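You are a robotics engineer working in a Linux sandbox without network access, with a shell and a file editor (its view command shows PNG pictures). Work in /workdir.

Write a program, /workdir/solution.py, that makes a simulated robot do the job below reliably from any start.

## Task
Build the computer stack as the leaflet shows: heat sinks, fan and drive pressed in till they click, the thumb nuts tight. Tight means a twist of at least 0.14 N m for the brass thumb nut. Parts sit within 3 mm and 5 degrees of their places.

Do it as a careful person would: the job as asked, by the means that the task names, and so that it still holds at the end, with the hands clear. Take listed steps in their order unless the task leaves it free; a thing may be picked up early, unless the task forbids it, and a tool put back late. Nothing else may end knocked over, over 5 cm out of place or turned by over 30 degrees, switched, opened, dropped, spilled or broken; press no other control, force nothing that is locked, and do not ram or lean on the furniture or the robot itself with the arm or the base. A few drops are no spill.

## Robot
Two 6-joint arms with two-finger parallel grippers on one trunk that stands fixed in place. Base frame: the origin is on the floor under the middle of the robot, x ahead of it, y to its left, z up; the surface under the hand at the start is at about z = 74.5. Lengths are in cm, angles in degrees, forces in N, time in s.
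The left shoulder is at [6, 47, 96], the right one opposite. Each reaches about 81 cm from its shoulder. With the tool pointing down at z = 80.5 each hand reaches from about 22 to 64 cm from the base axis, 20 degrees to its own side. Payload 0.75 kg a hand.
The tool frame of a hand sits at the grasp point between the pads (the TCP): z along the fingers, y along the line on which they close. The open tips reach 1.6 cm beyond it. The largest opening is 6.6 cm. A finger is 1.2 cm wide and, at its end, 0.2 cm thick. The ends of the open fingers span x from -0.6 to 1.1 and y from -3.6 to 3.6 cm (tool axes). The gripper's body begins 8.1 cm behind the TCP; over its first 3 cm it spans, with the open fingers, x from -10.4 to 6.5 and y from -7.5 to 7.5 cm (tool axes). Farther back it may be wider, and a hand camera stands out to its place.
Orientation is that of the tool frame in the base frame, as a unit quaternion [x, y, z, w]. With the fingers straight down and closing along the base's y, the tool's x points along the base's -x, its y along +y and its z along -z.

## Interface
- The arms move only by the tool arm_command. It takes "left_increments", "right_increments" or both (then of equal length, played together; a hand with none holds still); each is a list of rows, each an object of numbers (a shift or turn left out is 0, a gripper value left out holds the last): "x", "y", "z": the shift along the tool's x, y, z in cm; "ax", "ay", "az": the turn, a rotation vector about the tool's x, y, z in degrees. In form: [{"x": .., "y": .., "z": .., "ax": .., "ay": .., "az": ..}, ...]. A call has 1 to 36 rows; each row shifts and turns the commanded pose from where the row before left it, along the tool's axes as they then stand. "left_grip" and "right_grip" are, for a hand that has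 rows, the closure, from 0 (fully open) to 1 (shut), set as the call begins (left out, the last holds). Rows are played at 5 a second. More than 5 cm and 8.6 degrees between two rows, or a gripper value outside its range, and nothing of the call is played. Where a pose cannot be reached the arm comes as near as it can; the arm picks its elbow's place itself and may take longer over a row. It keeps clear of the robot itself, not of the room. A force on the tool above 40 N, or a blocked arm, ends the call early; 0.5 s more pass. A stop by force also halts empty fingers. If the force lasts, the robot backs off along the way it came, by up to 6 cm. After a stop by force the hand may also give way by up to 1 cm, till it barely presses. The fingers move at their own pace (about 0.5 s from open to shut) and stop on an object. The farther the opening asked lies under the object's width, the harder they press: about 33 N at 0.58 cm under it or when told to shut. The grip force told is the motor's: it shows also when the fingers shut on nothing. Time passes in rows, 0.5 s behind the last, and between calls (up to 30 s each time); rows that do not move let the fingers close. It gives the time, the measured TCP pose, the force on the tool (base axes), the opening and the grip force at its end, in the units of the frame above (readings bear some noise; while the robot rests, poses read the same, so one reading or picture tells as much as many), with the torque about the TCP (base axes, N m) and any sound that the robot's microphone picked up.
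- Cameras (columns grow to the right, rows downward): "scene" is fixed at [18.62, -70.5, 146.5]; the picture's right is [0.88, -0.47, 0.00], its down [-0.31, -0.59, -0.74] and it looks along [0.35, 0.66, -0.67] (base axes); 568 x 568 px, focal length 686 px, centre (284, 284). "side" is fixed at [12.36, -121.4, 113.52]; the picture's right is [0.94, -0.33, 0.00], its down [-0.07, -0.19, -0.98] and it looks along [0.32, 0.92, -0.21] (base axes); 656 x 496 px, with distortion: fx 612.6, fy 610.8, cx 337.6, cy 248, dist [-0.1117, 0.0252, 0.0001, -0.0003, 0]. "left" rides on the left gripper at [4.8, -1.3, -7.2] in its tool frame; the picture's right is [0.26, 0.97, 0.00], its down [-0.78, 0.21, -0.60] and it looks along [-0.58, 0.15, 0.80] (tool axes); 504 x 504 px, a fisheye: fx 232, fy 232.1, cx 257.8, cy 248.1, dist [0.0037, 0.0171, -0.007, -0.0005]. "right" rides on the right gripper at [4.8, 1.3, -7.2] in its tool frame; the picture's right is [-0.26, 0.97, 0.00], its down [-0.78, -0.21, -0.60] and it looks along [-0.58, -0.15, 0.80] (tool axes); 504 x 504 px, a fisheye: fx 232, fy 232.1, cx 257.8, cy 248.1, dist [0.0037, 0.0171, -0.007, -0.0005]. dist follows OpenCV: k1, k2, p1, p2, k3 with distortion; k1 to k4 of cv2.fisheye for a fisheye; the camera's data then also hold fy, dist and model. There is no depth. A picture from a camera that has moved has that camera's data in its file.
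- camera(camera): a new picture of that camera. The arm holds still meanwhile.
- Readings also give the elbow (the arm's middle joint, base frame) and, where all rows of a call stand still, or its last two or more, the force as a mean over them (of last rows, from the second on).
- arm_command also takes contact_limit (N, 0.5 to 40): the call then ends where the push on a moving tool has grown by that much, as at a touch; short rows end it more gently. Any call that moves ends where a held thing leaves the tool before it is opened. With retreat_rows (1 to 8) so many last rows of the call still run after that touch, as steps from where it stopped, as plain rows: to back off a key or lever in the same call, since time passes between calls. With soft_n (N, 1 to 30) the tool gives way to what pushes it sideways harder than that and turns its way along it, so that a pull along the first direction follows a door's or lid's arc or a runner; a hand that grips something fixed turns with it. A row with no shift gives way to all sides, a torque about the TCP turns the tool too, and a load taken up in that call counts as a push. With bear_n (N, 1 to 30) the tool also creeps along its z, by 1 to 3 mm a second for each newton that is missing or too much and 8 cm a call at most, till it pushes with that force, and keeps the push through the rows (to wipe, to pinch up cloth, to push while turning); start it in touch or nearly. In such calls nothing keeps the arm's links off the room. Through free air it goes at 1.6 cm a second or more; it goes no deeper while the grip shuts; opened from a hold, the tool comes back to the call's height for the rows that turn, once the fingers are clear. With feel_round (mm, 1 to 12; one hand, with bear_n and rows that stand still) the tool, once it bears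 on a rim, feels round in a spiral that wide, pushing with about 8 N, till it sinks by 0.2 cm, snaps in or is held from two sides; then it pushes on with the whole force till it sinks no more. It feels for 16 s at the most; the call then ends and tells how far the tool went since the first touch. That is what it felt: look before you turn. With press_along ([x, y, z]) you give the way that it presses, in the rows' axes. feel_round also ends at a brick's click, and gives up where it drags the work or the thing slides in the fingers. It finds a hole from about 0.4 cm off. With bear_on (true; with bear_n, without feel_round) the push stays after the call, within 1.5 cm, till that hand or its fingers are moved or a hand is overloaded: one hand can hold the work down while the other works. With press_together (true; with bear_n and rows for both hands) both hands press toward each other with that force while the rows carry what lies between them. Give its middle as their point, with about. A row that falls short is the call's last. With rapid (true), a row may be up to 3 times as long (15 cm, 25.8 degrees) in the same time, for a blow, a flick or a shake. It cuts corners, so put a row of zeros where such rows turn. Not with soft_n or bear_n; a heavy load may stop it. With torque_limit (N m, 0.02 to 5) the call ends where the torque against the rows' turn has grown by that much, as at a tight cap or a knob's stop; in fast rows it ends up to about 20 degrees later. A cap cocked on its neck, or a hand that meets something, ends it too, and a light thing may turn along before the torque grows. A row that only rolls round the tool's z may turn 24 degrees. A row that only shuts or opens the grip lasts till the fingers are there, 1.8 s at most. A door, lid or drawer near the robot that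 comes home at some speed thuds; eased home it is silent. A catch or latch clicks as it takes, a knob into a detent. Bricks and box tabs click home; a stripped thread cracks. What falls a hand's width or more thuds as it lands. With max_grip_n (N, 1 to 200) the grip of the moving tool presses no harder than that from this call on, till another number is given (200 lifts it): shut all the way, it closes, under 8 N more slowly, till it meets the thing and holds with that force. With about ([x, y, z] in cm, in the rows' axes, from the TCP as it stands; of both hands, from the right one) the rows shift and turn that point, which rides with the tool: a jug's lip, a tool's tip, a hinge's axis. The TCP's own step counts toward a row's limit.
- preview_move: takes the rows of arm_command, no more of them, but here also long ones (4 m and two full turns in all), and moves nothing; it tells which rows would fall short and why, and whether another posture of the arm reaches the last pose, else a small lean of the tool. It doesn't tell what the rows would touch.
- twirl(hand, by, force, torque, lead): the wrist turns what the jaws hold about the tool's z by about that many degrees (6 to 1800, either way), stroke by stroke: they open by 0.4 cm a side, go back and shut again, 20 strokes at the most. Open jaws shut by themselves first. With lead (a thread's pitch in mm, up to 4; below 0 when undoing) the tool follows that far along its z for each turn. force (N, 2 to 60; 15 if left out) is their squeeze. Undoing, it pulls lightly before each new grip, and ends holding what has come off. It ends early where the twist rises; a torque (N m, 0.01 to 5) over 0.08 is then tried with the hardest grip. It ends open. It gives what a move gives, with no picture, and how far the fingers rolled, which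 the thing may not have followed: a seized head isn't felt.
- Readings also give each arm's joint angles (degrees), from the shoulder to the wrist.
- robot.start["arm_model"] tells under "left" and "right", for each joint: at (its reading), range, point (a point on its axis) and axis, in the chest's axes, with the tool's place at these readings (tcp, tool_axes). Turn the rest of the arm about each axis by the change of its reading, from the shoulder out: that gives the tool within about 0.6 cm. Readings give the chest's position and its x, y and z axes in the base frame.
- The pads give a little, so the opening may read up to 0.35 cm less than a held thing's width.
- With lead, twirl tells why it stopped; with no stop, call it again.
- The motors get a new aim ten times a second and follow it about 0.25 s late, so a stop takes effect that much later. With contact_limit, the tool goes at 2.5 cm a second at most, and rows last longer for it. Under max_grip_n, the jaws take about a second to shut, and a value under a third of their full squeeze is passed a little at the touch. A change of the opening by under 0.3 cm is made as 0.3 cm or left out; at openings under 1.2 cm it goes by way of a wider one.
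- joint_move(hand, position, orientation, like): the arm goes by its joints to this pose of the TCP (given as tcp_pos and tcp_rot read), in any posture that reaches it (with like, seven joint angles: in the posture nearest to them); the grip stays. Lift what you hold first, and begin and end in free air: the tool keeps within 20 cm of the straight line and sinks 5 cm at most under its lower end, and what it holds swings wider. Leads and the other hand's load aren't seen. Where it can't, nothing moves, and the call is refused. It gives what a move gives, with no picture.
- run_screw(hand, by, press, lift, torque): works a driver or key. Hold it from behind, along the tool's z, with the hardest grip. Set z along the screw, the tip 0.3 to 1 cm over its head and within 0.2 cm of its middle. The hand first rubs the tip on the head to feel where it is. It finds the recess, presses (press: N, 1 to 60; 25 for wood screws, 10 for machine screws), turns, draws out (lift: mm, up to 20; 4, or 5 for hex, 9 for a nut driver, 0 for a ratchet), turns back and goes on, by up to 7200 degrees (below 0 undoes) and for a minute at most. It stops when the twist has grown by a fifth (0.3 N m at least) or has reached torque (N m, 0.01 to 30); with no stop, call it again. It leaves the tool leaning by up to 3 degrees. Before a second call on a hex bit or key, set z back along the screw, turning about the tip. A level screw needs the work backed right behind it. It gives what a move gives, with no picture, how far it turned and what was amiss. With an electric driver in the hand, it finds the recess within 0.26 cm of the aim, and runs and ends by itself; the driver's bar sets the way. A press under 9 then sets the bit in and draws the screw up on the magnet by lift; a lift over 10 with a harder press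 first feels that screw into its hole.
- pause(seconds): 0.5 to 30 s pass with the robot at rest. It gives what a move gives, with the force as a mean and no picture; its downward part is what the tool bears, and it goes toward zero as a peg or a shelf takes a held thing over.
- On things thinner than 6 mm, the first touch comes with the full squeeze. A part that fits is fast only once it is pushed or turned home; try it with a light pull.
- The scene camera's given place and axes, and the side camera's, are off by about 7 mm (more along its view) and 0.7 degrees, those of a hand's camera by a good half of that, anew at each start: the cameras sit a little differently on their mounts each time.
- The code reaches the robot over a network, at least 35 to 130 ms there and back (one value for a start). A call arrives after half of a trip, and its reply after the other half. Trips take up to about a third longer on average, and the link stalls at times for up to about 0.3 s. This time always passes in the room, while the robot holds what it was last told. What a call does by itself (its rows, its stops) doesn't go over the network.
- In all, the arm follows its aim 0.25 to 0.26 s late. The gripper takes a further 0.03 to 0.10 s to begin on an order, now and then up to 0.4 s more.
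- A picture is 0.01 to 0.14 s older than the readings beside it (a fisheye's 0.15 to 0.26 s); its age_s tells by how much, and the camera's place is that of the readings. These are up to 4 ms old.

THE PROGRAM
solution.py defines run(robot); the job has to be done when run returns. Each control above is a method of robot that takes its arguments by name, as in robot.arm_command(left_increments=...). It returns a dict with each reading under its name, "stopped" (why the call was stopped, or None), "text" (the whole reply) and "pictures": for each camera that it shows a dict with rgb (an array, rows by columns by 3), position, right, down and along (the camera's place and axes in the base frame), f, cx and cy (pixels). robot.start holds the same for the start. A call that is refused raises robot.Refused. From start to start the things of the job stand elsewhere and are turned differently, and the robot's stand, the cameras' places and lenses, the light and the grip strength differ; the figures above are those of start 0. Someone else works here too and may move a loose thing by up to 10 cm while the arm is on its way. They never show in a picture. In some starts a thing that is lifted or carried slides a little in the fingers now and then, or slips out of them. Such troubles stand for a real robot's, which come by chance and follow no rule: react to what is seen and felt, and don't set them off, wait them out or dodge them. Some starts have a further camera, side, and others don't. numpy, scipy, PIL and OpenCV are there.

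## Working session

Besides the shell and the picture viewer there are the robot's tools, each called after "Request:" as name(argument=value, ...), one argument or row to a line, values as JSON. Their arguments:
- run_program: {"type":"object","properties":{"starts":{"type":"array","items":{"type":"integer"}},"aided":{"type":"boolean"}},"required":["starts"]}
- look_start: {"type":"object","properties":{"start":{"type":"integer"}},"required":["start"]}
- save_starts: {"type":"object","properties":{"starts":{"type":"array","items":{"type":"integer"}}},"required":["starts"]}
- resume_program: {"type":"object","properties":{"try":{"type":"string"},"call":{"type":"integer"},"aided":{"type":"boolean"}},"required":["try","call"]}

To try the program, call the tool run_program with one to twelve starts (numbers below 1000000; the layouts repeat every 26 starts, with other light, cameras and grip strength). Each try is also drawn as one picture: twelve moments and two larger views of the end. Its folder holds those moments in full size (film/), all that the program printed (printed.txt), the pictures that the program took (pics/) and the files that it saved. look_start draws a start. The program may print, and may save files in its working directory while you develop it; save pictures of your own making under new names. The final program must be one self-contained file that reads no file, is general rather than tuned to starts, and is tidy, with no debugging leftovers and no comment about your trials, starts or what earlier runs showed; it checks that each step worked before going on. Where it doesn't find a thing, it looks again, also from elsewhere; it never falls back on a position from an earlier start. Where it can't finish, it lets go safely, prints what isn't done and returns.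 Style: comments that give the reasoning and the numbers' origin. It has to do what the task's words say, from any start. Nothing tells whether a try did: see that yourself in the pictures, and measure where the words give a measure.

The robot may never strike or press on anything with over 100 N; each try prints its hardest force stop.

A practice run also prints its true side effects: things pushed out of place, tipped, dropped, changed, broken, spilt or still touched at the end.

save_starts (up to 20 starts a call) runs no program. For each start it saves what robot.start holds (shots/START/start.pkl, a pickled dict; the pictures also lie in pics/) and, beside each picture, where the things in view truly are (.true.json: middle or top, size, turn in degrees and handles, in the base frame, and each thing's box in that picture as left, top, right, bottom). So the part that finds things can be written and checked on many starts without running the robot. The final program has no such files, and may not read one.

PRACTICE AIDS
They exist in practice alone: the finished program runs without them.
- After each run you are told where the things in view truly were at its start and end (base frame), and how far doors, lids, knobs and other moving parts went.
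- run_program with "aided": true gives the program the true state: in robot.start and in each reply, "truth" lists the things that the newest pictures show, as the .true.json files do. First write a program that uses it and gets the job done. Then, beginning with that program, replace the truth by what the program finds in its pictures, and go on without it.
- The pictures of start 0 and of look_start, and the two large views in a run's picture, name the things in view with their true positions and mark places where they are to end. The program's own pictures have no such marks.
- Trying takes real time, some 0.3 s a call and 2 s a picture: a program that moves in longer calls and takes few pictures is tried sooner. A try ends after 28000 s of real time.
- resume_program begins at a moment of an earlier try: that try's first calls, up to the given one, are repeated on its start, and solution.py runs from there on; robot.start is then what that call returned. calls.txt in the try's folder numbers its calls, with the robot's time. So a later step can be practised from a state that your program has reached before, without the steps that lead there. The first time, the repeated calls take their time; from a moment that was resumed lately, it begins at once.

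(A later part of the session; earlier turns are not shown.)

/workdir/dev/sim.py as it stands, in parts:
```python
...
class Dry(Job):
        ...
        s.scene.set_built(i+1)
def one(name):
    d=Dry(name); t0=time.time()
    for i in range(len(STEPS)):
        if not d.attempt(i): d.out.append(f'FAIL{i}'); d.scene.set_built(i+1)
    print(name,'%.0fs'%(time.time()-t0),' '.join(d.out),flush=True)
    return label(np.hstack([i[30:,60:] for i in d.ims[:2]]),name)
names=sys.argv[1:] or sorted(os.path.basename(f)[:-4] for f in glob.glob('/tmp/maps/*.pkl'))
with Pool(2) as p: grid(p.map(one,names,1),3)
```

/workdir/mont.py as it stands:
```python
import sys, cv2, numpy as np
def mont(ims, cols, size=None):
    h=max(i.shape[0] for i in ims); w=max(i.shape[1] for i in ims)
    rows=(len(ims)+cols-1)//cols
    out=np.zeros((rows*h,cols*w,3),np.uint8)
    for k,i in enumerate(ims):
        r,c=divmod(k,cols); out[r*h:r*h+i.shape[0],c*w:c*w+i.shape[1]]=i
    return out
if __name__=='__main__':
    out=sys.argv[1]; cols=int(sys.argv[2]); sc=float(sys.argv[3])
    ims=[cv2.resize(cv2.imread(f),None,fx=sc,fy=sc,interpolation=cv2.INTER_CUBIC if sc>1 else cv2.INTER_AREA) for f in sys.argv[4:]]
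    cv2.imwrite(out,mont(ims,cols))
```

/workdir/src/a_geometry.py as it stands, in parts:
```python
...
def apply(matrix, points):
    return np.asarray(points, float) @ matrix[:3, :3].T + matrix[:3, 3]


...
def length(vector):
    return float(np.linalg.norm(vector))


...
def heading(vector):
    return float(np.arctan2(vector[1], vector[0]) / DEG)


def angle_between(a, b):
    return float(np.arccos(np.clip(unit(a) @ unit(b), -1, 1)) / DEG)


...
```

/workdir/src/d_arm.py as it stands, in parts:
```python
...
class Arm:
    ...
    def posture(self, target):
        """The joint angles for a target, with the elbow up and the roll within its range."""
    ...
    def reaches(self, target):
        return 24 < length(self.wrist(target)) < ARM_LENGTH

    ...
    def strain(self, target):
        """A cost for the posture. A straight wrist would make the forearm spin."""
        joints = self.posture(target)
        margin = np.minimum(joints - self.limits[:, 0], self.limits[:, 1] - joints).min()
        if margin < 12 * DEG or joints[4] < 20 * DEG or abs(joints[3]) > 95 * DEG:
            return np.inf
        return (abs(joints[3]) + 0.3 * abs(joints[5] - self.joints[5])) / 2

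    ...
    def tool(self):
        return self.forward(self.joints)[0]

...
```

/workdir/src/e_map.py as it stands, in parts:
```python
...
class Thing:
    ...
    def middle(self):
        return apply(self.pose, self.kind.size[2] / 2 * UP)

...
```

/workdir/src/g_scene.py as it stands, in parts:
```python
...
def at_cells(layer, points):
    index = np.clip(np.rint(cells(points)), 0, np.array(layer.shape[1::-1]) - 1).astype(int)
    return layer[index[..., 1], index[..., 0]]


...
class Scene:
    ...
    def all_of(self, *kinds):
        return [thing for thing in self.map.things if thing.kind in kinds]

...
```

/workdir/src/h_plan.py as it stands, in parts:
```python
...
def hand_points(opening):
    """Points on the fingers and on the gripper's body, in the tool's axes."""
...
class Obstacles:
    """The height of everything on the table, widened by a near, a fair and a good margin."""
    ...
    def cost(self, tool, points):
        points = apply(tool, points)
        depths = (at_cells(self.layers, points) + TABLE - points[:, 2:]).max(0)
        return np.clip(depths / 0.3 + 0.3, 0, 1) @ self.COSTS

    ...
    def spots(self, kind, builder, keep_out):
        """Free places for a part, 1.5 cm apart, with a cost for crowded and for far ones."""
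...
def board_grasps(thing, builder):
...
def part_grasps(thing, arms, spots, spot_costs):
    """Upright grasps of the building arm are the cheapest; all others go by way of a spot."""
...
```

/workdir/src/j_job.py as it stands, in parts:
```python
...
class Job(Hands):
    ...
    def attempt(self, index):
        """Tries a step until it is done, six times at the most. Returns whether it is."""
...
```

```bash
cd /workdir; cat src/b_picture.py
```

```text
# ---------------------------------------------------------------------------
# Pictures and the fitting of edge models
# ---------------------------------------------------------------------------

class Picture:
    """One camera picture, with its lens and the pixels that show the room."""

    rays_of_lens = {}

    def __init__(self, shot):
        self.rgb = np.asarray(shot["rgb"], np.float32)
        self.focal = np.array([shot["f"], shot.get("fy", shot["f"])])
        self.centre = np.array([shot["cx"], shot["cy"]])
        self.fisheye = shot.get("model") == "fisheye"
        self.dist = np.asarray(shot.get("dist", np.zeros(5)), float)
        axes = np.array([shot["right"], shot["down"], shot["along"]]).T
        self.told = pose(Rotation.from_matrix(axes).as_matrix(), shot["position"])
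        self.smooth = cv2.GaussianBlur(self.rgb, (0, 0), 0.6)
        self.gradients = {}
        self.free = np.zeros(self.rgb.shape[:2], np.uint8)
        self.free[3:-3, 3:-3] = 1
        if self.fisheye:
            # The lens's image circle has a radius of a little over 260 px.
            rows, columns = np.indices(self.free.shape)
            self.free[np.hypot(columns - self.centre[0], rows - self.centre[1]) > 254] = 0

    def _bend(self, angle):
        square, k = angle * angle, self.dist
        if self.fisheye:
            return 1 + square * (k[0] + square * (k[1] + square * (k[2] + square * k[3])))
        return 1 + square * (k[0] + square * (k[1] + square * k[4]))

    def project(self, points):
        """Pixels of points given in the camera's axes."""
        across = np.hypot(points[..., 0], points[..., 1]) + 1e-9
        angle = np.minimum(np.arctan2(across, points[..., 2]), 1.6 if self.fisheye else 0.9)
        if not self.fisheye:
            angle = np.tan(angle)
        scale = angle * self._bend(angle) / across
        return points[..., :2] * scale[..., None] * self.focal + self.centre

    def rays(self, pixels):
        """Unit rays of pixels in the camera's axes."""
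        flat = (np.asarray(pixels, float) - self.centre) / self.focal
        radius = np.hypot(flat[..., 0], flat[..., 1]) + 1e-9
        angle = radius
        for _ in range(8):
            angle = radius / self._bend(angle)
        if not self.fisheye:
            angle = np.arctan(angle)
        return np.concatenate([flat * (np.sin(angle) / radius)[..., None],
                               np.cos(angle)[..., None]], -1)

    def all_rays(self):
        lens = (*self.focal, *self.centre)
        if lens not in self.rays_of_lens:
            self.rays_of_lens[lens] = self.rays(np.indices(self.free.shape)[::-1].T.swapaxes(0, 1))
        return self.rays_of_lens[lens]

    def is_free(self, pixels):
        height, width = self.free.shape
        return self.free[np.clip(np.rint(pixels[..., 1]), 0, height - 1).astype(int),
                         np.clip(np.rint(pixels[..., 0]), 0, width - 1).astype(int)] > 0

    def cover(self, outline, margin=0):
        """Marks what lies in and near a polygon of pixels as hidden."""
        outline = np.rint(outline).astype(np.int32)
        cv2.fillPoly(self.free, [outline], 0)
        if margin:
            cv2.polylines(self.free, [outline], True, 0, 2 * margin)

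    def colours(self, pixels):
        """Interpolated colours at a two-dimensional array of pixels."""
        return cv2.remap(self.smooth, pixels.astype(np.float32), None, cv2.INTER_CUBIC,
                         borderMode=cv2.BORDER_REPLICATE)

    def gradient(self, look):
        """The steps over 2 px of a look's mix of colours, as complex numbers."""
        if look not in self.gradients:
            mix = np.float32(look if any(look) else 0.7 * BRIGHT)
            blurred = cv2.GaussianBlur(self.rgb @ mix, (0, 0), 1.0)
            right, down = (cv2.Sobel(blurred, -1, *order, scale=0.25) * self.free
                           for order in ((1, 0), (0, 1)))
            self.gradients[look] = (right + 1j * down).astype(np.complex64)
        return self.gradients[look]


# How the colour steps across an edge, going inward: weights of red, green and
# blue. EITHER takes any step.
BRIGHT = np.array([1, 1, 1]) / 3
DARK = -BRIGHT
WARM = np.array([0.55, 0.05, -0.6])
YELLOW = np.array([0.3, 0.3, -0.6])
PURPLE = np.array([0.4, -0.9, 0.5])
RED = np.array([0.6, -0.35, -0.25])
BLUE = np.array([-0.6, 0, 0.6])
EITHER = np.zeros(3)


class Model:
    """A thing's markings, its outlines and its solids, as points along edges.

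    A marking's point has a tangent, a direction into the face whose look is
    known, that look, and a weight. Ridges and rods show only where they form
    the outline. The solids hide what lies behind them.
    """

    def __init__(self, step=0.25):
        self.step = step
        self.points = np.zeros((0, 13))
        self.ridges = np.zeros((0, 16))
        self.rods = np.zeros((0, 9))
        self.solids = np.zeros((0, 7))

    def _add(self, points, tangents, inward, look, weight):
        block = np.zeros((len(points), 13))
        block[:, 0:3], block[:, 3:6], block[:, 6:9] = points, tangents, inward
        block[:, 9:12], block[:, 12] = look, weight
        self.points = np.vstack([self.points, block])

    def line(self, a, b, inward, look, weight=1.0, count=None):
        a, b = np.array(a, float), np.array(b, float)
        count = count or max(2, round(length(b - a) / self.step))
        along = (np.arange(count) + 0.5)[:, None] / count
        self._add(a + along * (b - a), unit(b - a), inward, look, weight)

    def rectangle(self, x, y, z, half_x, half_y, look, corner=0.08, weight=1.0):
        for side in (-1, 1):
            self.line((x - half_x + corner, y + side * half_y, z),
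                      (x + half_x - corner, y + side * half_y, z), (0, -side, 0), look, weight)
            self.line((x + side * half_x, y - half_y + corner, z),
                      (x + side * half_x, y + half_y - corner, z), (-side, 0, 0), look, weight)

    def circle(self, x, y, z, radius, look, count=16, weight=1.0):
        angles = np.arange(count) * 2 * np.pi / count
        outward = np.c_[np.cos(angles), np.sin(angles), np.zeros(count)]
        self._add(outward * radius + (x, y, z), np.cross(UP, outward), -outward, look, weight)

    def rod(self, x, y, low, high, radius, look, count=8, weight=1.0):
        for z in low + (np.arange(count) + 0.5) / count * (high - low):
            for side in (-1, 1):
                self.rods = np.vstack([self.rods, [x, y, z, radius, side, *look, weight]])

    def _ridge(self, points, normal, other_normal, look):
        block = np.ones((len(points), 16))
        block[:, 0:3], block[:, 3:6] = points, unit(np.cross(normal, other_normal))
        block[:, 6:9], block[:, 9:12], block[:, 12:15] = normal, other_normal, look
        self.ridges = np.vstack([self.ridges, block])

    def box(self, half_x, half_y, height, look, corner=0.0):
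        """A block on the origin with its outline; its upright edges may be rounded."""
        half, axes = np.array([half_x, half_y, height / 2]), np.eye(3)
        for along, first, second in ((0, 1, 2), (1, 0, 2), (2, 0, 1))[:2 if corner else 3]:
            count = max(2, round(2 * half[along] / self.step))
            run = np.linspace(-1, 1, count)[:, None] * (half[along] - corner - 0.1) * axes[along]
            for a in (axes[first], -axes[first]):
                for b in (axes[second], -axes[second]):
                    self._ridge(run + (a + b + UP) * half, a, b, look)
        self.block(0, 0, 0, height, half_x, half_y)

    def tube(self, radius, bore, height, look, top_look, bore_weight=0.7):
        angles = np.arange(24) * np.pi / 12
        outward = np.c_[np.cos(angles), np.sin(angles), np.zeros(24)]
        for z, normal, end in ((0, -UP, look), (height, UP, top_look)):
            self._ridge(outward * radius + z * UP, outward, normal, end)
            self.circle(0, 0, z, bore, DARK, count=14, weight=bore_weight)
        self.rod(0, 0, 0.1, height - 0.1, radius, look, count=round(height / self.step))
        self.drum(0, 0, 0, height, radius)

    def block(self, x, y, low, high, half_x, half_y):
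        self.solids = np.vstack([self.solids, [x, y, low, high, half_x, half_y, 0]])

    def drum(self, x, y, low, high, radius):
        self.solids = np.vstack([self.solids, [x, y, low, high, radius, radius, 1]])

    def include(self, other, x=0.0, y=0.0, z=0.0, weight=1.0):
        """Adds another model at an offset; with weight 0 it only hides."""
        self.solids = np.vstack([self.solids, other.solids + [x, y, z, z, 0, 0, 0]])
        if weight:
            for name in ("points", "ridges", "rods"):
                more = getattr(other, name).copy()
                more[:, :3] += x, y, z
                more[:, -1] *= weight
                setattr(self, name, np.vstack([getattr(self, name), more]))

    def corners(self):
        """For each solid, points whose convex hull it is."""
        square = np.array([(-1, -1), (1, -1), (1, 1), (-1, 1)])
        ring = np.c_[np.cos(np.arange(12) * np.pi / 6), np.sin(np.arange(12) * np.pi / 6)]
        for x, y, low, high, half_x, half_y, is_round in self.solids:
            rim = (ring if is_round else square) * (half_x, half_y) + (x, y)
            yield np.vstack([np.c_[rim, np.full(len(rim), z)] for z in (low, high)])

    def hides(self, points, eye, swell=-0.02):
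        """Which points the solids (grown by swell) hide from the eye."""
        if not len(self.solids):
            return np.zeros(len(points), bool)
        x, y, low, high, half_x, half_y, is_round = self.solids.T
        start = points[:, None] - np.c_[x, y, (low + high) / 2]
        way = (eye - points + 1e-9)[:, None]
        half = np.c_[half_x, half_y, (high - low) / 2] + swell
        first, second = (-half - start) / way, (half - start) / way
        enter = np.minimum(first, second).max(-1)
        leave = np.maximum(first, second).min(-1)
        square = (way[..., :2] ** 2).sum(-1)
        nearest = -(start[..., :2] * way[..., :2]).sum(-1) / square
        room = half[:, 0] ** 2 - (start[..., :2] ** 2).sum(-1) + nearest ** 2 * square
        chord = np.where(room > 0, np.sqrt(np.abs(room) / square), -1)
        enter = np.where(is_round, np.maximum(enter, nearest - chord), enter)
        leave = np.where(is_round, np.minimum(leave, nearest + chord), leave)
        return ((leave > enter) & (leave > 0) & (enter < 1)).any(1)

    def all_edges(self, eye):
        rods = self.rods
        toward = np.c_[eye[:2] - rods[:, :2], np.zeros(len(rods))]
        sine = np.minimum(rods[:, 3:4] / (np.linalg.norm(toward, axis=1)[:, None] + 1e-9), 1)
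        outward = unit(toward) * sine + (np.cross(UP, unit(toward)) * rods[:, 4:5]
                                         * np.sqrt(1 - sine ** 2))
        outline = np.c_[rods[:, :3] + outward * rods[:, 3:4], np.tile(UP, (len(rods), 1)),
                        -outward, rods[:, 5:9]]
        ridges, view = self.ridges, eye - self.ridges[:, :3]
        turning = (view * ridges[:, 6:9]).sum(1) * (view * ridges[:, 9:12]).sum(1) < 0
        return np.vstack([self.points, outline,
                          np.c_[ridges[:, :6], -ridges[:, 6:9] - ridges[:, 9:12],
                                ridges[:, 12:15], ridges[:, 15] * turning]])


class Sighting:
    """The edges of a model that a picture should show at a given pose."""

    def __init__(self, picture, model, in_camera, covers=()):
        edges = model.all_edges(inverse(in_camera)[:3, 3])
        points = apply(in_camera, edges[:, :3])
        pixels = picture.project(points)
        along = picture.project(points + 0.01 * edges[:, 3:6] @ in_camera[:3, :3].T) - pixels
        inward = picture.project(points + 0.01 * edges[:, 6:9] @ in_camera[:3, :3].T) - pixels
        normals = unit(along)[:, ::-1] * (-1, 1)
        normals *= np.where((normals * inward).sum(1) < 0, -1, 1)[:, None]
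        shown = ~model.hides(edges[:, :3], inverse(in_camera)[:3, 3])
        # An edge that points at the camera (within 12 degrees) has no usable direction.
        shown &= np.abs((unit(points) * (edges[:, 3:6] @ in_camera[:3, :3].T)).sum(1)) < 0.978
        self.whole = edges[shown, 12].sum()
        shown &= picture.is_free(pixels) & (edges[:, 12] > 0)
        for other, other_in_camera in covers:
            to_other = inverse(other_in_camera)
            shown &= ~other.hides(apply(to_other, points), to_other[:3, 3], swell=0.1)
        self.picture, self.shown = picture, shown
        self.points, self.pixels, self.normals = points[shown], pixels[shown], normals[shown]
        self.looks, self.weights = edges[shown, 9:12], edges[shown, 12]

    def slopes(self, pivot):
        """How the pixels move with a twist along and about the pivot's axes."""
        arm = self.points - pivot[:3, 3]
        moves = [np.broadcast_to(axis, arm.shape) for axis in pivot[:3, :3].T]
        moves += [np.cross(axis, arm) for axis in pivot[:3, :3].T]
        return np.stack([(self.picture.project(self.points + 1e-4 * move) - self.pixels) / 1e-4
                         for move in moves], -1)

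    def match(self, reach):
        """The offset in px to the best edge along each normal, and its step."""
        offsets = np.arange(-reach - 1.5, reach + 1.51, 0.5)
        line = self.pixels[:, None] + offsets[:, None] * self.normals[:, None]
        beside = self.normals[:, None, ::-1] * (-1, 1)
        profile = sum(self.picture.colours(line + k * beside) for k in (-1, 0, 1)) / 3
        changes, either = profile[:, 4:] - profile[:, :-4], ~self.looks.any(1)
        steps = (changes @ self.looks[..., None])[..., 0]
        steps[either] = 0.4 * np.linalg.norm(changes[either], axis=-1)
        offsets, inner = offsets[3:-3], steps[:, 1:-1]
        peaks = (inner >= steps[:, :-2]) & (inner > steps[:, 2:]) & (inner > 0)
        # A near edge is preferred to a stronger one farther off.
        merit = peaks * np.sqrt(np.abs(inner)) * np.exp(-0.5 * (offsets / reach) ** 2)
        best, each = merit.argmax(1), np.arange(len(merit))
        before, top, after = (steps[each, best + k] for k in range(3))
        fine = 0.25 * (after - before) / np.maximum(2 * top - before - after, 1e-6)
        return offsets[best] + np.clip(fine, -0.5, 0.5), top * (merit[each, best] > 0)

    def scores(self, moves):
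        """How well the edges agree with the picture after each of many pixel moves.

        A point scores up to 1 where the colour steps across the edge as it
        should and not along it, so clutter scores little.
        """
        height, width = self.picture.free.shape
        pixels = (self.pixels[:, None] + moves + 0.5).astype(np.int32)
        index = pixels[..., 1].clip(0, height - 1) * width + pixels[..., 0].clip(0, width - 1)
        total = 0
        for look in set(map(tuple, self.looks)):
            chosen = (self.looks == look).all(1)
            normals = (self.normals[chosen] @ (1, -1j)).astype(np.complex64)
            steps = self.picture.gradient(look).take(index[chosen]) * normals[:, None]
            across = np.abs(steps.real) if not any(look) else steps.real
            total += self.weights[chosen] @ (np.maximum(across, 0.3 * across) / (
                np.sqrt(across ** 2 + 4 * steps.imag ** 2) + 8))
        return total


class Fit:
    """A model's pose in a picture, found from a guess and its uncertainty.

    The doubt is the covariance of a twist in the model's own axes.
    """

    def __init__(self, picture, model, guess, doubt, covers=()):
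        self.picture, self.model, self.covers = picture, model, covers
        self.guess, self.doubt, self.prior = squared_up(guess), doubt, np.linalg.inv(doubt)
        self.twist, self.covariance = np.zeros(6), doubt
        self.support = self.found = self.expected = 0.0

    @property
    def pose(self):
        return self.guess @ from_twist(self.twist)

    def sighting(self):
        sighting = Sighting(self.picture, self.model, self.pose, self.covers)
        return sighting, sighting.slopes(self.guess @ shift(*self.twist[:3]))

    def candidates(self, count):
        """The best scores and twists on a grid, some 2 px fine, over the three widest doubts."""
        sighting, slopes = self.sighting()
        if len(slopes) < 6:
            return [(0.0, self.twist)]
        root = np.linalg.cholesky(self.doubt)
        pixel_moves = (slopes @ root).reshape(-1, 6)
        rates, ways = np.linalg.eigh(pixel_moves.T @ pixel_moves / len(slopes))
        halves = np.minimum(np.rint(2.5 * np.sqrt(rates[3:]) / 2.0), (4, 14, 14)).astype(int)
        grid = np.stack(np.meshgrid(*[np.arange(-half, half + 1) * 2.5 / max(half, 1)
                                      for half in halves], indexing="ij"), -1)
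        twists = grid.reshape(-1, 3) @ (root @ ways[:, 3:]).T
        scores = np.concatenate([
            sighting.scores((slopes @ part.T).transpose(0, 2, 1))
            for part in np.array_split(twists, 1 + len(twists) // 1000)]).reshape(grid.shape[:3])
        tops = np.flatnonzero(scores == ndimage.maximum_filter(scores, 3, mode="nearest"))
        return [(scores.flat[top], twists[top])
                for top in tops[np.argsort(-scores.flat[tops])][:count]]

    def refine(self, reaches=(3, 2, 2, 1.5)):
        for reach in reaches:
            sighting, slopes = self.sighting()
            if len(slopes) < 6:
                self.support = self.found = self.expected = 0.0
                return self
            offsets, steps = sighting.match(reach)
            slopes = np.einsum("nk,nkj->nj", sighting.normals, slopes)
            # Steps of under some 6 grey levels drown in the grain. Neighbouring points
            # share their errors, so each counts as if it were good to 0.7 px only.
            trust = sighting.weights * steps ** 2 / (steps ** 2 + 60)
            change = np.zeros(6)
            for width in (reach, reach / 2, max(reach / 4, 0.5)):
                misses = offsets - slopes @ change
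                weights = trust / (1 + (misses / width) ** 2) ** 2 / 0.7 ** 2
                information = (slopes.T * weights) @ slopes + self.prior
                change = np.linalg.solve(
                    information, (slopes.T * weights) @ offsets - self.prior @ self.twist)
            self.twist = self.twist + change
        self.covariance = np.linalg.inv(information)
        self.expected = sighting.weights.sum()
        self.found = trust @ np.exp(-0.5 * ((offsets - slopes @ change) / 0.6) ** 2)
        self.support = self.found / self.expected
        return self

    @property
    def surprise(self):
        """The squared distance from the guess, in standard deviations."""
        return self.twist @ self.prior @ self.twist

    @property
    def merit(self):
        return self.found - 0.25 * self.expected - 0.5 * self.surprise

    def search(self, count=3):
        """Refines the best grid candidates and keeps the one that fits best."""
        results = []
        for _, twist in self.candidates(count):
            self.twist = twist
            self.refine((4, 3, 2))
            results.append((self.merit, self.twist))
        self.twist = max(results, key=lambda result: result[0])[1]
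        return self.refine((2, 1.5))
```

```bash
cd /workdir; cat src/f_finder.py; cat dev/core.py; ls /tmp/maps
```

```text
# ---------------------------------------------------------------------------
# Finding things that are not on the map yet
# ---------------------------------------------------------------------------

RACK = 1.2   # the height on which the long boards wait


def disc(radius):
    size = 2 * max(round(radius), 1) + 1
    return cv2.getStructuringElement(cv2.MORPH_ELLIPSE, (size, size))


def grown(mask, radius):
    return cv2.dilate(mask.astype(np.uint8), disc(radius)) > 0


def closed(mask, radius):
    return cv2.morphologyEx(mask.astype(np.uint8), cv2.MORPH_CLOSE, disc(radius)) > 0


def opened(mask, radius):
    return cv2.morphologyEx(mask.astype(np.uint8), cv2.MORPH_OPEN, disc(radius)) > 0


def fill_hull(image, pixels, value=1):
    hull = cv2.convexHull(np.clip(pixels, -5000, 5000).astype(np.float32))
    cv2.fillConvexPoly(image, np.rint(hull * 16).astype(np.int32), value, shift=4)
    return image


class Overhead:
    """A view redrawn as a camera in its place would see it looking straight down.

    Columns run along the base's x and rows along its y. The pixels are sorted
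    into classes by their colour relative to the grey table's.
    """

    HALF, FOCAL = 300, 210.0   # to 55 degrees from the vertical, about as fine as the fisheye

    def __init__(self, view, floor=None):
        self.view, self.camera = view, view.camera
        self.eye = self.camera[:3, 3]
        self.scale = self.FOCAL / (self.eye[2] - TABLE)
        grid = np.indices((2 * self.HALF,) * 2, np.float32)[::-1].transpose(1, 2, 0)
        rays = np.dstack([grid - self.HALF, np.full(grid.shape[:2], -self.FOCAL, np.float32)])
        source = view.picture.project(rays @ self.camera[:3, :3].astype(np.float32))
        self.free = view.picture.is_free(source)
        ground = self.places(grid, 0)
        rgb = view.picture.colours(source).clip(1, 255)
        if view.arm.tint is None:
            # The middle of the table's near side, where the first picture is taken.
            middle = np.abs(ground[..., :2] - (36, 5)).max(-1) < 12
            view.arm.tint = np.median(rgb[self.free & middle], 0)
        hue, saturation, value = cv2.split(cv2.cvtColor(rgb / view.arm.tint, cv2.COLOR_RGB2HSV))
        self.hue = wrap(hue)
        self.grey = self.free & (saturation < 0.13)
        # The white leaflet, which stands beyond x = 56, mustn't set the measure of brightness.
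        table = self.grey & (ground[..., 0] < 56)
        self.value = value = value / np.median(value[table | ~table.any()])
        # Shadows are wide and soft, so darkness is judged against a median over 14 cm.
        coarse = (np.where(self.free, value, 1)[::5, ::5].clip(0, 1.1) * 200).astype(np.uint8)
        around = cv2.resize(cv2.medianBlur(coarse, min(2 * int(1.4 * self.scale) + 1, 61)),
                            value.shape) / 200
        coloured = self.free & (saturation > 0.27) & (saturation * value > 0.12)
        self.classes = {name: coloured & (self.hue > low) & (self.hue <= high)
                        for name, low, high in (("warm", 12, 72), ("red", -18, 12),
                                                ("blue", -170, -125), ("purple", -110, -35))}
        self.classes["dark"] = self.free & (value < 0.62 * around) & ~coloured
        if floor:
            # It is also dark beyond the table's edge.
            self.classes["dark"] &= at_cells(floor.top, ground)
        self.slope = np.dstack([cv2.Sobel(np.log(value + 0.15), -1, *order, scale=1 / 8)
                                for order in ((1, 0), (0, 1))]) * opened(self.free, 2)[..., None]
        self.steepness = np.linalg.norm(self.slope, axis=-1)
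        self.classes["striped"] = self._striped() & ~coloured
        self.bare = self._bare()

    def pixels(self, points):
        below = np.maximum(self.eye[2] - points[..., 2:], 1)
        return self.HALF + self.FOCAL * (points[..., :2] - self.eye[:2]) / below

    def places(self, pixels, height):
        """Where the pixels' rays meet a level above the table."""
        flat = (pixels - self.HALF) / self.FOCAL * (self.eye[2] - TABLE - height) + self.eye[:2]
        return np.concatenate([flat, np.full_like(flat[..., :1], TABLE + height)], -1)

    def _striped(self):
        """Fields of parallel lines, such as the panel's slots."""
        x, y = (self.slope / (self.steepness[..., None] + 0.02)).transpose(2, 0, 1)
        xx, xy, yy = (cv2.GaussianBlur(product, (0, 0), 0.35 * self.scale)
                      for product in (x * x, x * y, y * y))
        aligned = np.hypot(xx - yy, 2 * xy)
        return opened((aligned > 0.6 * (xx + yy)) & (aligned > 0.2), 1.1 * self.scale)

    def _bare(self):
        """Large even areas of the table's colour. The white peg plate is too bright for it."""
        even = self.grey & (cv2.blur(self.steepness, (3, 3)) < 0.035)
        count, labels, stats, _ = cv2.connectedComponentsWithStats(opened(even, 1).astype(np.uint8))
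        bare = np.zeros_like(even)
        for label in range(1, count):
            if stats[label, cv2.CC_STAT_AREA] > 40 * self.scale ** 2:
                area = labels == label
                bare |= area & (0.5 < np.median(self.value[area]) < 1.2)
        return bare

    def silhouette(self, model, where):
        image = np.zeros(self.free.shape, np.uint8)
        for corners in model.corners():
            fill_hull(image, self.pixels(apply(where, corners)))
        return image > 0

    def blobs(self, kind, hidden):
        """The patches of a kind's class, closed over the gaps that fins and sockets leave."""
        gap = 0.6 if kind in (MAIN, ADDON) else 0.25
        mask = opened(closed(self.classes[kind.colour] & ~hidden, gap * self.scale), 1)
        count, labels, stats, _ = cv2.connectedComponentsWithStats(mask.astype(np.uint8))
        return [Blob(self, labels == label) for label in range(1, count)
                if stats[label, cv2.CC_STAT_AREA] > 0.8 * self.scale ** 2]


class Blob:
    """A patch of one class in an overhead view."""

    def __init__(self, overhead, mask):
        self.overhead, self.mask = overhead, mask
        self.pixels = cv2.findNonZero(mask.astype(np.uint8))[:, 0].astype(np.float32)
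        self.hue = np.median(overhead.hue[mask])
        self.hull = cv2.convexHull(self.pixels)[:, 0]
        self.area = cv2.contourArea(self.hull) / overhead.scale ** 2

    def rectangle(self, height):
        """The middle, heading, length and width of the rectangle round it on a level."""
        flat = self.overhead.places(self.hull, height)[:, :2].astype(np.float32)
        middle, sides, angle = cv2.minAreaRect(flat)
        return (np.r_[middle, TABLE + height], angle + 90 * (sides[1] > sides[0]),
                max(sides), min(sides))

    def overlap(self, model, where, visible):
        """Shared over joint area of its hull and a model's visible silhouette."""
        shape = self.overhead.silhouette(model, where)
        own = fill_hull(np.zeros(shape.shape, np.uint8), self.hull) > 0
        if np.count_nonzero(shape & visible) < 0.7 * np.count_nonzero(shape):
            return 0.0
        return np.count_nonzero(shape & own & visible) / np.count_nonzero((shape | own) & visible)


def frame_guesses(blob):
    """The orange stripe is 13.2 x 0.7 cm; the plate lies to either side of it."""
    middle, yaw, long, wide = blob.rectangle(PLATE_TOP)
    if not (8 < long < 16 and wide < 3):
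        return []
    # Brass studs may widen the blob, but most of its pixels are the stripe's.
    along = pose(about_z(yaw), middle)
    across = apply(inverse(along), blob.overhead.places(blob.pixels, PLATE_TOP))[:, 1]
    return [along @ pose(about_z(flip), (0, np.median(across), 0)) @ shift(0, 3.645, -PLATE_TOP)
            for flip in (0, 180)]


def board_guesses(kind, blob):
    """The purple board shows whole, the panel by its field of slots (7.3 x 3.3 cm)."""
    middle, yaw, long, wide = blob.rectangle(RACK)
    longs, wides = ((9, 15), (4.5, 8)) if kind is ADDON else ((5, 14), (2.2, 7.5))
    if not (longs[0] < long < longs[1] and wides[0] < wide < wides[1]):
        return []
    return [pose(about_z(yaw + flip), middle) for flip in range(0, kind.period, 180)]


def main_guesses(blob, tilt):
    """The main board may lean on something, and may form one blob with a dark neighbour."""
    level = max(0.6, 3.3 * np.sin(tilt * DEG))
    middle, yaw, long, wide = blob.rectangle(level + 0.3)
    if not (6.5 < long < 16 and 3.8 < wide < 12):
        return []
    return [pose(about_z(yaw + spin) @ turn(about_z(way) @ (tilt * DEG, 0, 0)), middle - 0.3 * UP)
            for spin in range(0, 360, 18) for way in range(0, 360, 45 if tilt else 360)]


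def part_guesses(kind, blob, visible, lying):
    """The resting pose whose silhouette covers the blob best, if it does so well."""
    width, depth, height = kind.size
    if not 0.5 * width * depth < blob.area < 1.4 * (width + 0.3) * (depth + 1.5 * height):
        return []
    rests = [(about_z(yaw), height / 2) for yaw in range(0, max(kind.period, 1), 10)]
    if lying:
        rests = [(about_z(yaw) @ turn((0, np.pi / 2, 0)), width / 2) for yaw in range(0, 180, 15)]
    moments = cv2.moments(blob.hull)
    centre = np.array([moments["m10"], moments["m01"]]) / moments["m00"]
    guesses = [pose(rotation, blob.overhead.places(centre, level)) @ shift(z=-height / 2)
               for rotation, level in rests]
    overlaps = np.array([blob.overlap(kind.model, guess, visible) for guess in guesses])
    return [guesses[overlaps.argmax()]] if overlaps.max() > 0.55 else []


def best_fit(overhead, model, guesses, doubt):
    """The best fit from among some guesses, or None."""
    to_camera = inverse(overhead.camera)
    fits = [Fit(overhead.view.picture, model, to_camera @ guess, in_own_axes(doubt, guess))
            for guess in guesses]
    if len(fits) > 6:
        fits = sorted(fits, key=lambda fit: -fit.candidates(1)[0][0])[:6]
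    return max((fit.search() for fit in fits), key=lambda fit: fit.merit, default=None)


def recognise(kind, model, blob, visible):
    """The best fit of a kind to a blob, or None."""
    if not kind.hues[0] <= blob.hue <= kind.hues[1]:
        return None
    if kind is FRAME:
        rounds, doubt = [frame_guesses(blob)], spread([1.0, 0.3, 0.5], [3, 3, 2])
    elif kind is MAIN:
        rounds, doubt = [main_guesses(blob, tilt) for tilt in (0, 15, 30)], spread(0.6, [6, 6, 4])
    elif kind in BOARDS:
        rounds, doubt = [board_guesses(kind, blob)], spread([0.8, 0.4, 0.6], [3, 3, 4])
    else:
        rounds = (part_guesses(kind, blob, visible, lying) for lying in range(2 - bool(kind.period)))
        doubt = spread(0.25, [2.5, 2.5, 7])
    # The likelier poses come first, and a later one has to fit clearly better.
    best = None
    for guesses in rounds:
        fit = best_fit(blob.overhead, model, guesses, doubt)
        if fit and (best is None or fit.support > best.support + 0.1):
            best = fit
        if best and best.support > 0.62:
            break
    return best
# loads the src modules into one namespace for offline work
import os
os.environ['OMP_NUM_THREADS']=os.environ['OPENBLAS_NUM_THREADS']='1'
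import glob,pickle,sys,json,time
sys.path.insert(0,'/workdir')
for _f in sorted(glob.glob('/workdir/src/*.py')): exec(compile(open(_f).read(),_f,'exec'),globals())
from mont import mont
np.set_printoptions(precision=2,suppress=True,linewidth=200)
def draw(fits,sc=3,box=None,pic=None,gain=1.0):
    pic=pic or fits[0].picture
    S=[f.sighting()[0] for f in fits]
    px=np.vstack([s.pixels for s in S]+[np.zeros((0,2))])
    if box is None:
        if len(px): box=np.r_[px.min(0)-12,px.max(0)+12]
        else: box=[0,0,504,504]
    x0,y0,x1,y1=[int(v) for v in box]
    if sc>20: sc=sc/max(x1-x0,y1-y0)
    M=np.array([[sc,0,-(x0-.5)*sc-.5],[0,sc,-(y0-.5)*sc-.5]])
    rgb=255*(pic.rgb/255)**(1/gain)
    im=cv2.warpAffine(np.ascontiguousarray(rgb[...,::-1]).astype(np.uint8),M,(int((x1-x0)*sc),int((y1-y0)*sc)),flags=cv2.INTER_CUBIC)
    for s in S:
        if len(s.pixels)<1: continue
        o,st=s.match(1.5)
        for p,a,b in zip(s.pixels@M[:,:2].T+M[:,2],o,st):
            cv2.circle(im,(int(p[0]*8),int(p[1]*8)),8,(0,220,0) if abs(a)<.7 and b>5 else (0,0,255),-1,cv2.LINE_AA,3)
    return im
def label(im,t):
    cv2.putText(im,t,(3,14),0,.45,(0,0,0),3); cv2.putText(im,t,(3,14),0,.45,(0,255,255),1); return im
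def tpose(t): return pose(about_z(t['yaw']),[t['centre'][0],t['centre'][1],t['foot_top_z'][0]])
def rpose(r,h): return pose(Rotation.from_quat(r[h+'_tcp_rot']).as_matrix(),r[h+'_tcp_pos'])
MR=np.array([[.2564,.9666,0],[-.7759,.2056,-.5964],[-.5764,.1531,.8027]]).T
def mount0(h):
    R=MR if h=='left' else np.diag([1,-1,1])@MR@np.diag([-1,1,1])
    return pose(Rotation.from_matrix(R).as_matrix(),[4.83,-1.28 if h=='left' else 1.28,-7.25])

from scipy.optimize import least_squares
class Replay:
    """stands in for the robot: gives the logged views lazily"""
    def __init__(s,run):
        s.log=pickle.load(open(f'/workdir/runs/{run}/log.pkl','rb')); s.start=s.log[0][2]
        s.start['pictures']={h:s.shot(p) for h,p in s.start['pictures'].items()}
        s.old=run.startswith('012'); s.link=Link(s); s.arms={h:Arm(s.link,h) for h in('left','right')}
        s.cams=[(n,list(e[2]['pictures'])[0]) for n,e in enumerate(s.log) if e[0]=='camera']
        for h,a in s.arms.items():
            n=[n for n,c in s.cams if c==h][:1]
            p=s.shot(s.log[n[0]][2]['pictures'][h]) if n and not run.startswith('012') else s.start['pictures'][h]
            f=Fit(Picture(p),finger_model(6.6),inverse(a.mount),spread(.45,.3)).search(); a.mount=inverse(f.pose); a.finger_support=f.support
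        s.truth=list({(t['name'],tuple(t['centre'])):t for e in s.log[:33] for t in e[2].get('truth',[])}.values())
        s.high=[n for n,h in s.cams if h in s.arms and s.before(n)[h+'_tcp_pos'][2]>92]
    def shot(s,p): return dict(p,rgb=cv2.imdecode(p['rgb'],1)[...,::-1]) if p['rgb'].ndim<3 else p
    def before(s,n):
        while s.log[n][0]=='camera': n-=1
        return s.log[n][2]
    def view(s,n):
        s.link.readings=s.before(n); (h,p),=s.log[n][2]['pictures'].items()
        v=View(s.arms[h],s.shot(p)); v.truth=s.log[n][2].get('truth'); v.opening=s.arms[h].opening; return v
    def survey(s): return [s.view(n) for n in (s.high[:6] if s.old else s.high[2:13])]
def grid(ims,cols,out='/workdir/v/a.png'):
    H=max(i.shape[0] for i in ims);W=max(i.shape[1] for i in ims)
    ims=[np.pad(i,((0,H-i.shape[0]),(0,W-i.shape[1]),(0,0))) for i in ims]
    while len(ims)%cols: ims.append(ims[0]*0)
    cv2.imwrite(out,np.vstack([np.hstack(ims[i:i+cols]) for i in range(0,len(ims),cols)]))
NAMES={'stack frame':'frame','vented top panel':'top panel','small fan':'fan','finned drive':'drive'}
def compare(things,truth):
    out=[];used=set();errs=[]
    for t in truth:
        n=NAMES.get(t['name'],t['name']); c=[x for x in things if x.kind.name==n]
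        b=min(c,key=lambda x:length(x.middle-t['centre']),default=None)
        if b is None or length((b.middle-t['centre'])[:2])>2: out.append(f"MISSING {n} {t['centre']} tilt {t['tilt']}"); continue
        used.add(b); errs.append(b.middle-t['centre']); tilt=angle_between(b.pose[:3,2],UP)
        dy=wrap(heading(b.pose[:3,0])-t['yaw'],b.kind.period) if b.kind.period else 0
        if abs(dy)>5 or abs(tilt-t['tilt'])>3 or abs(errs[-1][2])>.25: out.append(f"OFF {n} yaw {dy:.0f} tilt {tilt:.0f}/{t['tilt']} dz {errs[-1][2]:.2f}")
    out+=[f"EXTRA {x.kind.name} {x.middle.round(1)}" for x in things if x not in used and x.kind is not NUT]
    return f"nuts {sum(x.kind is NUT for x in things)} maxerr {np.abs(errs).max(0)} "+'; '.join(out)
def floor_im(sc,k=1):
    h=sc.floor.heights.copy(); im=np.dstack([(255-np.minimum(h*60,150)-h*3).astype(np.uint8)]*3); im[~sc.floor.station,0]//=2
    for t in sc.map.things:
        im[raise_heights(np.zeros_like(h),t.model,t.pose)>0]=(0,0,255) if t.kind is not NUT else (0,160,0)
    return np.ascontiguousarray(im.transpose(1,0,2)[::-1,::-1][40:,20:-40])
TRACE=[]
def NOTE(*a): TRACE.append(a)
013_start17.pkl
013_start2.pkl
013_start21.pkl
019_start26.pkl
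019_start27.pkl
019_start29.pkl
019_start30.pkl
019_start31.pkl
019_start32.pkl
019_start33.pkl
019_start35.pkl
019_start36.pkl
019_start37.pkl
```

```bash
cd /workdir; python - <<'E'
s=open('dev/sim.py').read()
s=s.replace("def one(name):","_print=print\ndef print(*a,**k): pass\ndef one(name):").replace("    print(name,'%.0fs'","    _print(name,'%.0fs'")
s=s.replace("if not d.attempt(i): d.out.append(f'FAIL{i}')","if not d.attempt(i): d.out.append(f'FAIL{i}'+str([t.middle[:2].round(0) for t in d.scene.all_of(STEPS[i][0])][:1]))")
s=s.replace("names=sys.argv[1:]","if __name__=='__main__' and 'NOMAIN' not in globals():\n  names=sys.argv[1:]").replace("with Pool(2)","  with Pool(2)")
open('dev/sim.py','w').write(s)
E
time python dev/sim.py
```

```text
013_start17 44s lsh38/16>2 PULL6/3 | rla0/7>3 lsm8/7>1 rlo8/7>2 rlo38/10>3 rlo44/11>3 rfa0/8>4 rdr0/7>2 SEAT9:46 rsh0/6>1 rsh0/6>1 rsh10/12>2 rth0/6>0 rth0/6>2 rth0/6>2 rth0/6>2
013_start2 48s >1 PULL10/6 | rlo0/6>0 llo28/9>1 ldr38/14>2 rsh8/7>2 lsh32/9>2 rsh40/10>1 lth8/7>0 FAIL17[array([63., -2.])] FAIL18[array([63., -2.])]
013_start21 60s ldr32/11>2 llo38/10>2 PULL4/2 | rsm0/6>2 rlo0/6>0 llo14/7>1 rlo20/8>2 SEAT9:46 rsh0/6>1 rsh0/6>1 rsh0/6>1 rsh26/9>2 FAIL17[array([56., -1.])] FAIL18[array([56., -1.])]
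019_start26 74s >1>1 PULL18/13 PULL9/5 | rla0/6>1 rsm0/6>2 SEAT2:46 rlo10/7>3 llo32/9>2 FAIL5[array([63., -8.])] FAIL6[array([63., -8.])] SEAT7:None rdr0/6>0 SEAT9:46 rsh0/6>2 rsh0/6>2 rsh8/7>2 lto6/4 rth0/6>1 rth0/6>2 rth0/6>2
019_start27 73s >2 llo8/7>2>1>2 PULL17/11 PULL8/4 | rsm20/10>3 rlo0/7>2 rlo0/7>1 FAIL6[array([65., -6.])] SEAT9:46 rsh0/7>2 lsh32/9>1 rth38/10>2
019_start29 59s >1 PULL12/7 PULL2/1 | llo38/10>2 SEAT9:46 rsh0/6>1 rsh14/30>1 FAIL13[array([56., -0.])] rth0/6>1
019_start30 34s PULL10/7 | lma29/5 lla8/7>1 rsm8/7>2 rlo8/7>2 rlo20/8>2 llo20/8>1 none8 SEAT9:46 rsh8/7>2 rsh8/7>2 rsh10/7>3 rth0/6>0 rth0/6>1 rth32/11>1
019_start31 65s >1 ldr8/8>3 PULL18/10 PULL7/4 | rsm8/7>2 rlo10/7>2 llo26/9>1 rlo32/9>2 rsh0/6>1 FAIL12[array([58., -2.])] FAIL13[array([58., -2.])] rth0/6>1 rth0/6>0 rth0/6>1 rth0/6>0
019_start32 39s PULL12/6 PULL2/1 | lma9/1 SEAT0:None rla0/6>1 rsm0/6>2 rlo0/6>0 llo8/7>1 llo38/10>2 rlo38/10>2 rsh10/7>2 rsh20/8>1 FAIL13[array([ 67., -25.])] rth0/6>1 rth20/8>2 FAIL18[array([62.,  1.])]
019_start33 36s PULL7/4 | lma16/1 rlo0/6>1 rlo1/6>2 SEAT9:46 rsh0/6>1 lsh32/9>1 FAIL13[array([58.,  1.])] FAIL14[array([66., 39.])] rth0/6>2 rth0/6>1 rth0/7>2 rth26/9>3
019_start35 42s >1 PULL8/4 | rsm0/6>1 rlo0/6>1 rlo0/6>1 llo8/7>0 FAIL6[array([ 71., -20.])] FAIL8[array([59., -0.])] rsh0/6>1 rsh2/6>1 rsh8/7>2 rsh32/9>2 rth0/6>1 rth0/6>0
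019_start36 32s | lla10/7>0 FAIL2[array([60., -2.])] rlo32/9>2 rsh10/7>2 FAIL13[array([60.,  5.])] lth8/7>0 lth10/7>1 rth20/8>2
019_start37 39s PULL3/2 | lma31/2 rla0/6>1 rsm0/6>2 rlo0/6>1 rlo32/9>2 FAIL5[array([64., -9.])] FAIL6[array([64., -9.])] none8 ldr26/9>1 SEAT9:46 rsh0/6>0 rsh0/6>1 lsh26/9>1 rth0/6>1 rth0/6>2 rth0/6>1 rth20/8>2
real	5m35.134s
user	10m43.048s
sys	0m1.330s
```

```bash
cd /workdir; cat > dev/why.py <<'E'
NOMAIN=1
exec(open('/workdir/dev/sim.py').read())
for arg in sys.argv[1:]:
    name,x,y=arg.split(','); d=Dry(name); sc=d.scene
    t=min(sc.map.things,key=lambda t:length(t.middle[:2]-(float(x),float(y))))
    fr=sc.all_of(FRAME)
    ob=Obstacles(sc,(t,*fr)); 
    opts=list(board_grasps(t,d.builder) if t.kind in BOARDS else part_grasps(t,d.arms,*ob.spots(t.kind,d.builder,NOWHERE)))
    R=[]
    for o in opts:
        if o.arm.reaches(o.tool):
            c=ob.cost(o.tool,hand_points(o.opening))
            P=apply(o.tool,hand_points(o.opening)); dep=at_cells(ob.layers,P)[:,0]+TABLE-P[:,2]; k=dep.argmax()
            R.append((c,o.arm.hand,round(angle_between(o.tool[:3,2],-UP)),round(heading(o.tool[:3,2])),o.cost,dep[k],hand_points(o.opening)[k],P[k],o))
    R.sort(key=lambda r:r[0]+r[4])
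    _print(name,t.kind.name,t.middle,t.on_table,len(R),'reach')
    for r in R[:4]: _print('   %.1f %s lean %d dir %d cost %.1f dep %.2f'%r[:6],r[6],r[7],'strain %.1f'%r[8].arm.strain(r[8].tool),(r[8].arm.posture(r[8].tool)/DEG).round())
E
python dev/why.py 013_start2,63,-2 013_start21,56,-1 019_start26,63,-8 019_start29,56,0 019_start32,67,-25 019_start33,66,39 019_start35,59,0 019_start35,71,-20 019_start36,60,-2
```

```text
013_start2 thumb nut [63.11 -1.72 75.09] True 2 reach
   3.9 right lean 44 dir 30 cost 10.4 dep -0.24 [ 0.85 -1.79  1.64] [63.88 -3.34 74.74] strain inf [ 40.  70.  39. -15.  28.  21.]
   28.4 right lean 44 dir 45 cost 10.4 dep 0.09 [ 1.25  2.65 -0.36] [59.95 -1.13 75.91] strain inf [ 37.  70.  40.  13.  27. -17.]
013_start21 thumb nut [55.95 -1.07 75.1 ] True 33 reach
   0.4 right lean 26 dir 45 cost 8.6 dep -0.28 [ 0.85 -1.79  1.64] [57.   -2.55 74.78] strain inf [42. 67. 39.  2. 49. -4.]
   0.0 left lean 32 dir -60 cost 9.2 dep -0.25 [0.85 1.79 1.64] [57.37  0.05 74.75] strain inf [ 41.  68.  38.  14.  44. -26.]
   0.0 right lean 32 dir 60 cost 9.2 dep -0.25 [ 0.85 -1.79  1.64] [57.38 -2.18 74.75] strain inf [ 39.  63.  48.  17.  40. -31.]
   0.0 right lean 32 dir 75 cost 9.2 dep -0.25 [ 0.85 -1.79  1.64] [57.62 -1.77 74.75] strain inf [ 37.  68.  38.  25.  51. -50.]
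019_start26 long spacer [63.08 -7.7  76.  ] True 14 reach
   0.0 right lean 32 dir 15 cost 9.2 dep -1.64 [0.85 1.54 1.64] [62.43 -6.28 76.14] strain inf [ 38.  67.  37. -16.  47.  31.]
   0.0 right lean 32 dir 30 cost 9.2 dep -1.64 [0.85 1.54 1.64] [62.09 -6.49 76.14] strain inf [35. 64. 42. -4. 42.  8.]
   0.0 right lean 32 dir 45 cost 9.2 dep -1.64 [0.85 1.54 1.64] [61.81 -6.79 76.14] strain inf [ 33.  65.  41.  10.  43. -18.]
   0.0 right lean 38 dir 0 cost 9.8 dep -1.60 [0.85 1.54 1.64] [62.88 -6.16 76.1 ] strain inf [ 42.  69.  35. -32.  50.  57.]
019_start29 short spacer [56.35 -0.03 75.6 ] True 28 reach
   0.0 right lean 32 dir 30 cost 9.2 dep -0.94 [0.85 1.54 1.64] [55.36  1.17 75.44] strain inf [ 45.  65.  44. -12.  42.  22.]
   0.0 right lean 32 dir 45 cost 9.2 dep -0.94 [0.85 1.54 1.64] [55.08  0.87 75.44] strain inf [43. 64. 46.  2. 39. -4.]
   0.0 right lean 32 dir 60 cost 9.2 dep -0.94 [0.85 1.54 1.64] [54.89  0.51 75.44] strain inf [ 40.  65.  42.  15.  43. -29.]
   0.0 right lean 38 dir 15 cost 9.8 dep -0.89 [ 0.85 -1.54  1.64] [56.56 -1.57 75.39] strain inf [ 49.  65.  46. -32.  41.  53.]
019_start32 short spacer [ 66.8  -25.48  75.6 ] True 36 reach
   1.5 right lean 32 dir 75 cost 9.2 dep -0.18 [ 1.05 -1.97  0.64] [ 68.46 -26.91  76.18] strain inf [ 11.  68.  37.  32.  64. -76.]
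   5.4 right lean 38 dir 75 cost 9.8 dep -0.06 [ 1.05 -1.78  0.64] [ 68.27 -26.88  76.06] strain inf [  9.  66.  43.  40.  61. -83.]
   21.2 right lean 26 dir 60 cost 8.6 dep 0.03 [ 0.97 -1.65  1.04] [ 67.9  -26.89  75.97] strain inf [ 14.  63.  45.  23.  56. -57.]
   23.4 right lean 44 dir 75 cost 10.4 dep 0.06 [ 1.05 -1.78  0.64] [ 68.27 -26.89  75.94] strain inf [  7.  66.  47.  49.  59. -91.]
019_start33 top panel [66.34 38.51 75.92] False 18 reach
   0.0 left lean 5 dir 12 cost 3.8 dep -0.48 [0.85 3.54 1.64] [62.98 37.34 74.98] strain inf [  8.  64.  38.  -2.  72. 110.]
   0.0 left lean 8 dir -58 cost 3.9 dep -0.57 [-0.12  3.54  1.64] [62.79 38.22 75.07] strain inf [  5.  65.  39.   7.  72. 105.]
   0.0 left lean 8 dir -58 cost 3.9 dep -0.57 [ 0.85 -3.54  1.64] [62.79 38.23 75.07] strain inf [  6.  65.  37.   7.  73. -74.]
   0.0 left lean 16 dir -77 cost 4.0 dep -0.66 [-0.12  3.54  1.64] [62.79 38.19 75.16] strain inf [ 2. 66. 37. 16. 73. 99.]
019_start35 fan [58.76 -0.11 75.09] True 12 reach
   0.0 right lean 38 dir 19 cost 9.8 dep -0.31 [0.85 2.84 1.64] [57.66  2.52 74.81] strain inf [ 46.  70.  37. -25.  42.  42.]
   0.0 left lean 44 dir -71 cost 10.4 dep -0.27 [0.85 2.84 1.64] [61.41  0.94 74.77] strain inf [ 35.  70.  39.  40.  40. -61.]
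   0.0 right lean 44 dir 19 cost 10.4 dep -0.27 [0.85 2.84 1.64] [57.72  2.53 74.77] strain inf [ 47.  66.  47. -38.  33.  55.]
   0.0 left lean 38 dir -56 cost 13.6 dep -0.31 [0.85 3.29 1.64] [61.39  1.88 74.81] strain inf [ 39.  67.  41.  19.  36. -29.]
019_start35 long spacer [ 70.72 -20.24  76.  ] True 12 reach
   0.0 right lean 38 dir 45 cost 9.8 dep -1.60 [0.85 1.54 1.64] [ 69.49 -19.29  76.1 ] strain inf [ 18.  66.  42.  26.  40. -42.]
   0.0 right lean 44 dir 30 cost 10.4 dep -1.56 [0.85 1.54 1.64] [ 69.83 -18.98  76.06] strain inf [ 20.  60.  57.  19.  20. -25.]
   0.0 right lean 44 dir 45 cost 10.4 dep -1.56 [0.85 1.54 1.64] [ 69.53 -19.25  76.06] strain inf [ 17.  63.  51.  39.  32. -55.]
   0.0 right lean 44 dir 60 cost 10.4 dep -1.56 [0.85 1.54 1.64] [ 69.32 -19.59  76.06] strain inf [ 14.  71.  35.  42.  49. -67.]
019_start36 small heat sink [59.95 -1.94 75.2 ] True 9 reach
   0.0 right lean 38 dir 60 cost 9.8 dep -0.45 [ 0.85 -1.54  1.64] [61.18 -2.89 74.95] strain inf [ 36.  67.  41.  24.  38. -39.]
   0.0 left lean 44 dir -30 cost 10.4 dep -0.41 [0.85 1.54 1.64] [60.6  -0.54 74.91] strain inf [ 45.  70.  38. -21.  30.  29.]
   1.5 right lean 44 dir 60 cost 10.4 dep -0.41 [ 0.85 -1.54  1.64] [61.2  -2.84 74.91] strain inf [ 35.  64.  51.  37.  29. -52.]
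   0.0 left lean 44 dir -45 cost 14.2 dep -0.41 [0.85 1.7  1.64] [61.05 -0.64 74.91] strain inf [41. 69. 41.  6. 26. -8.]
```

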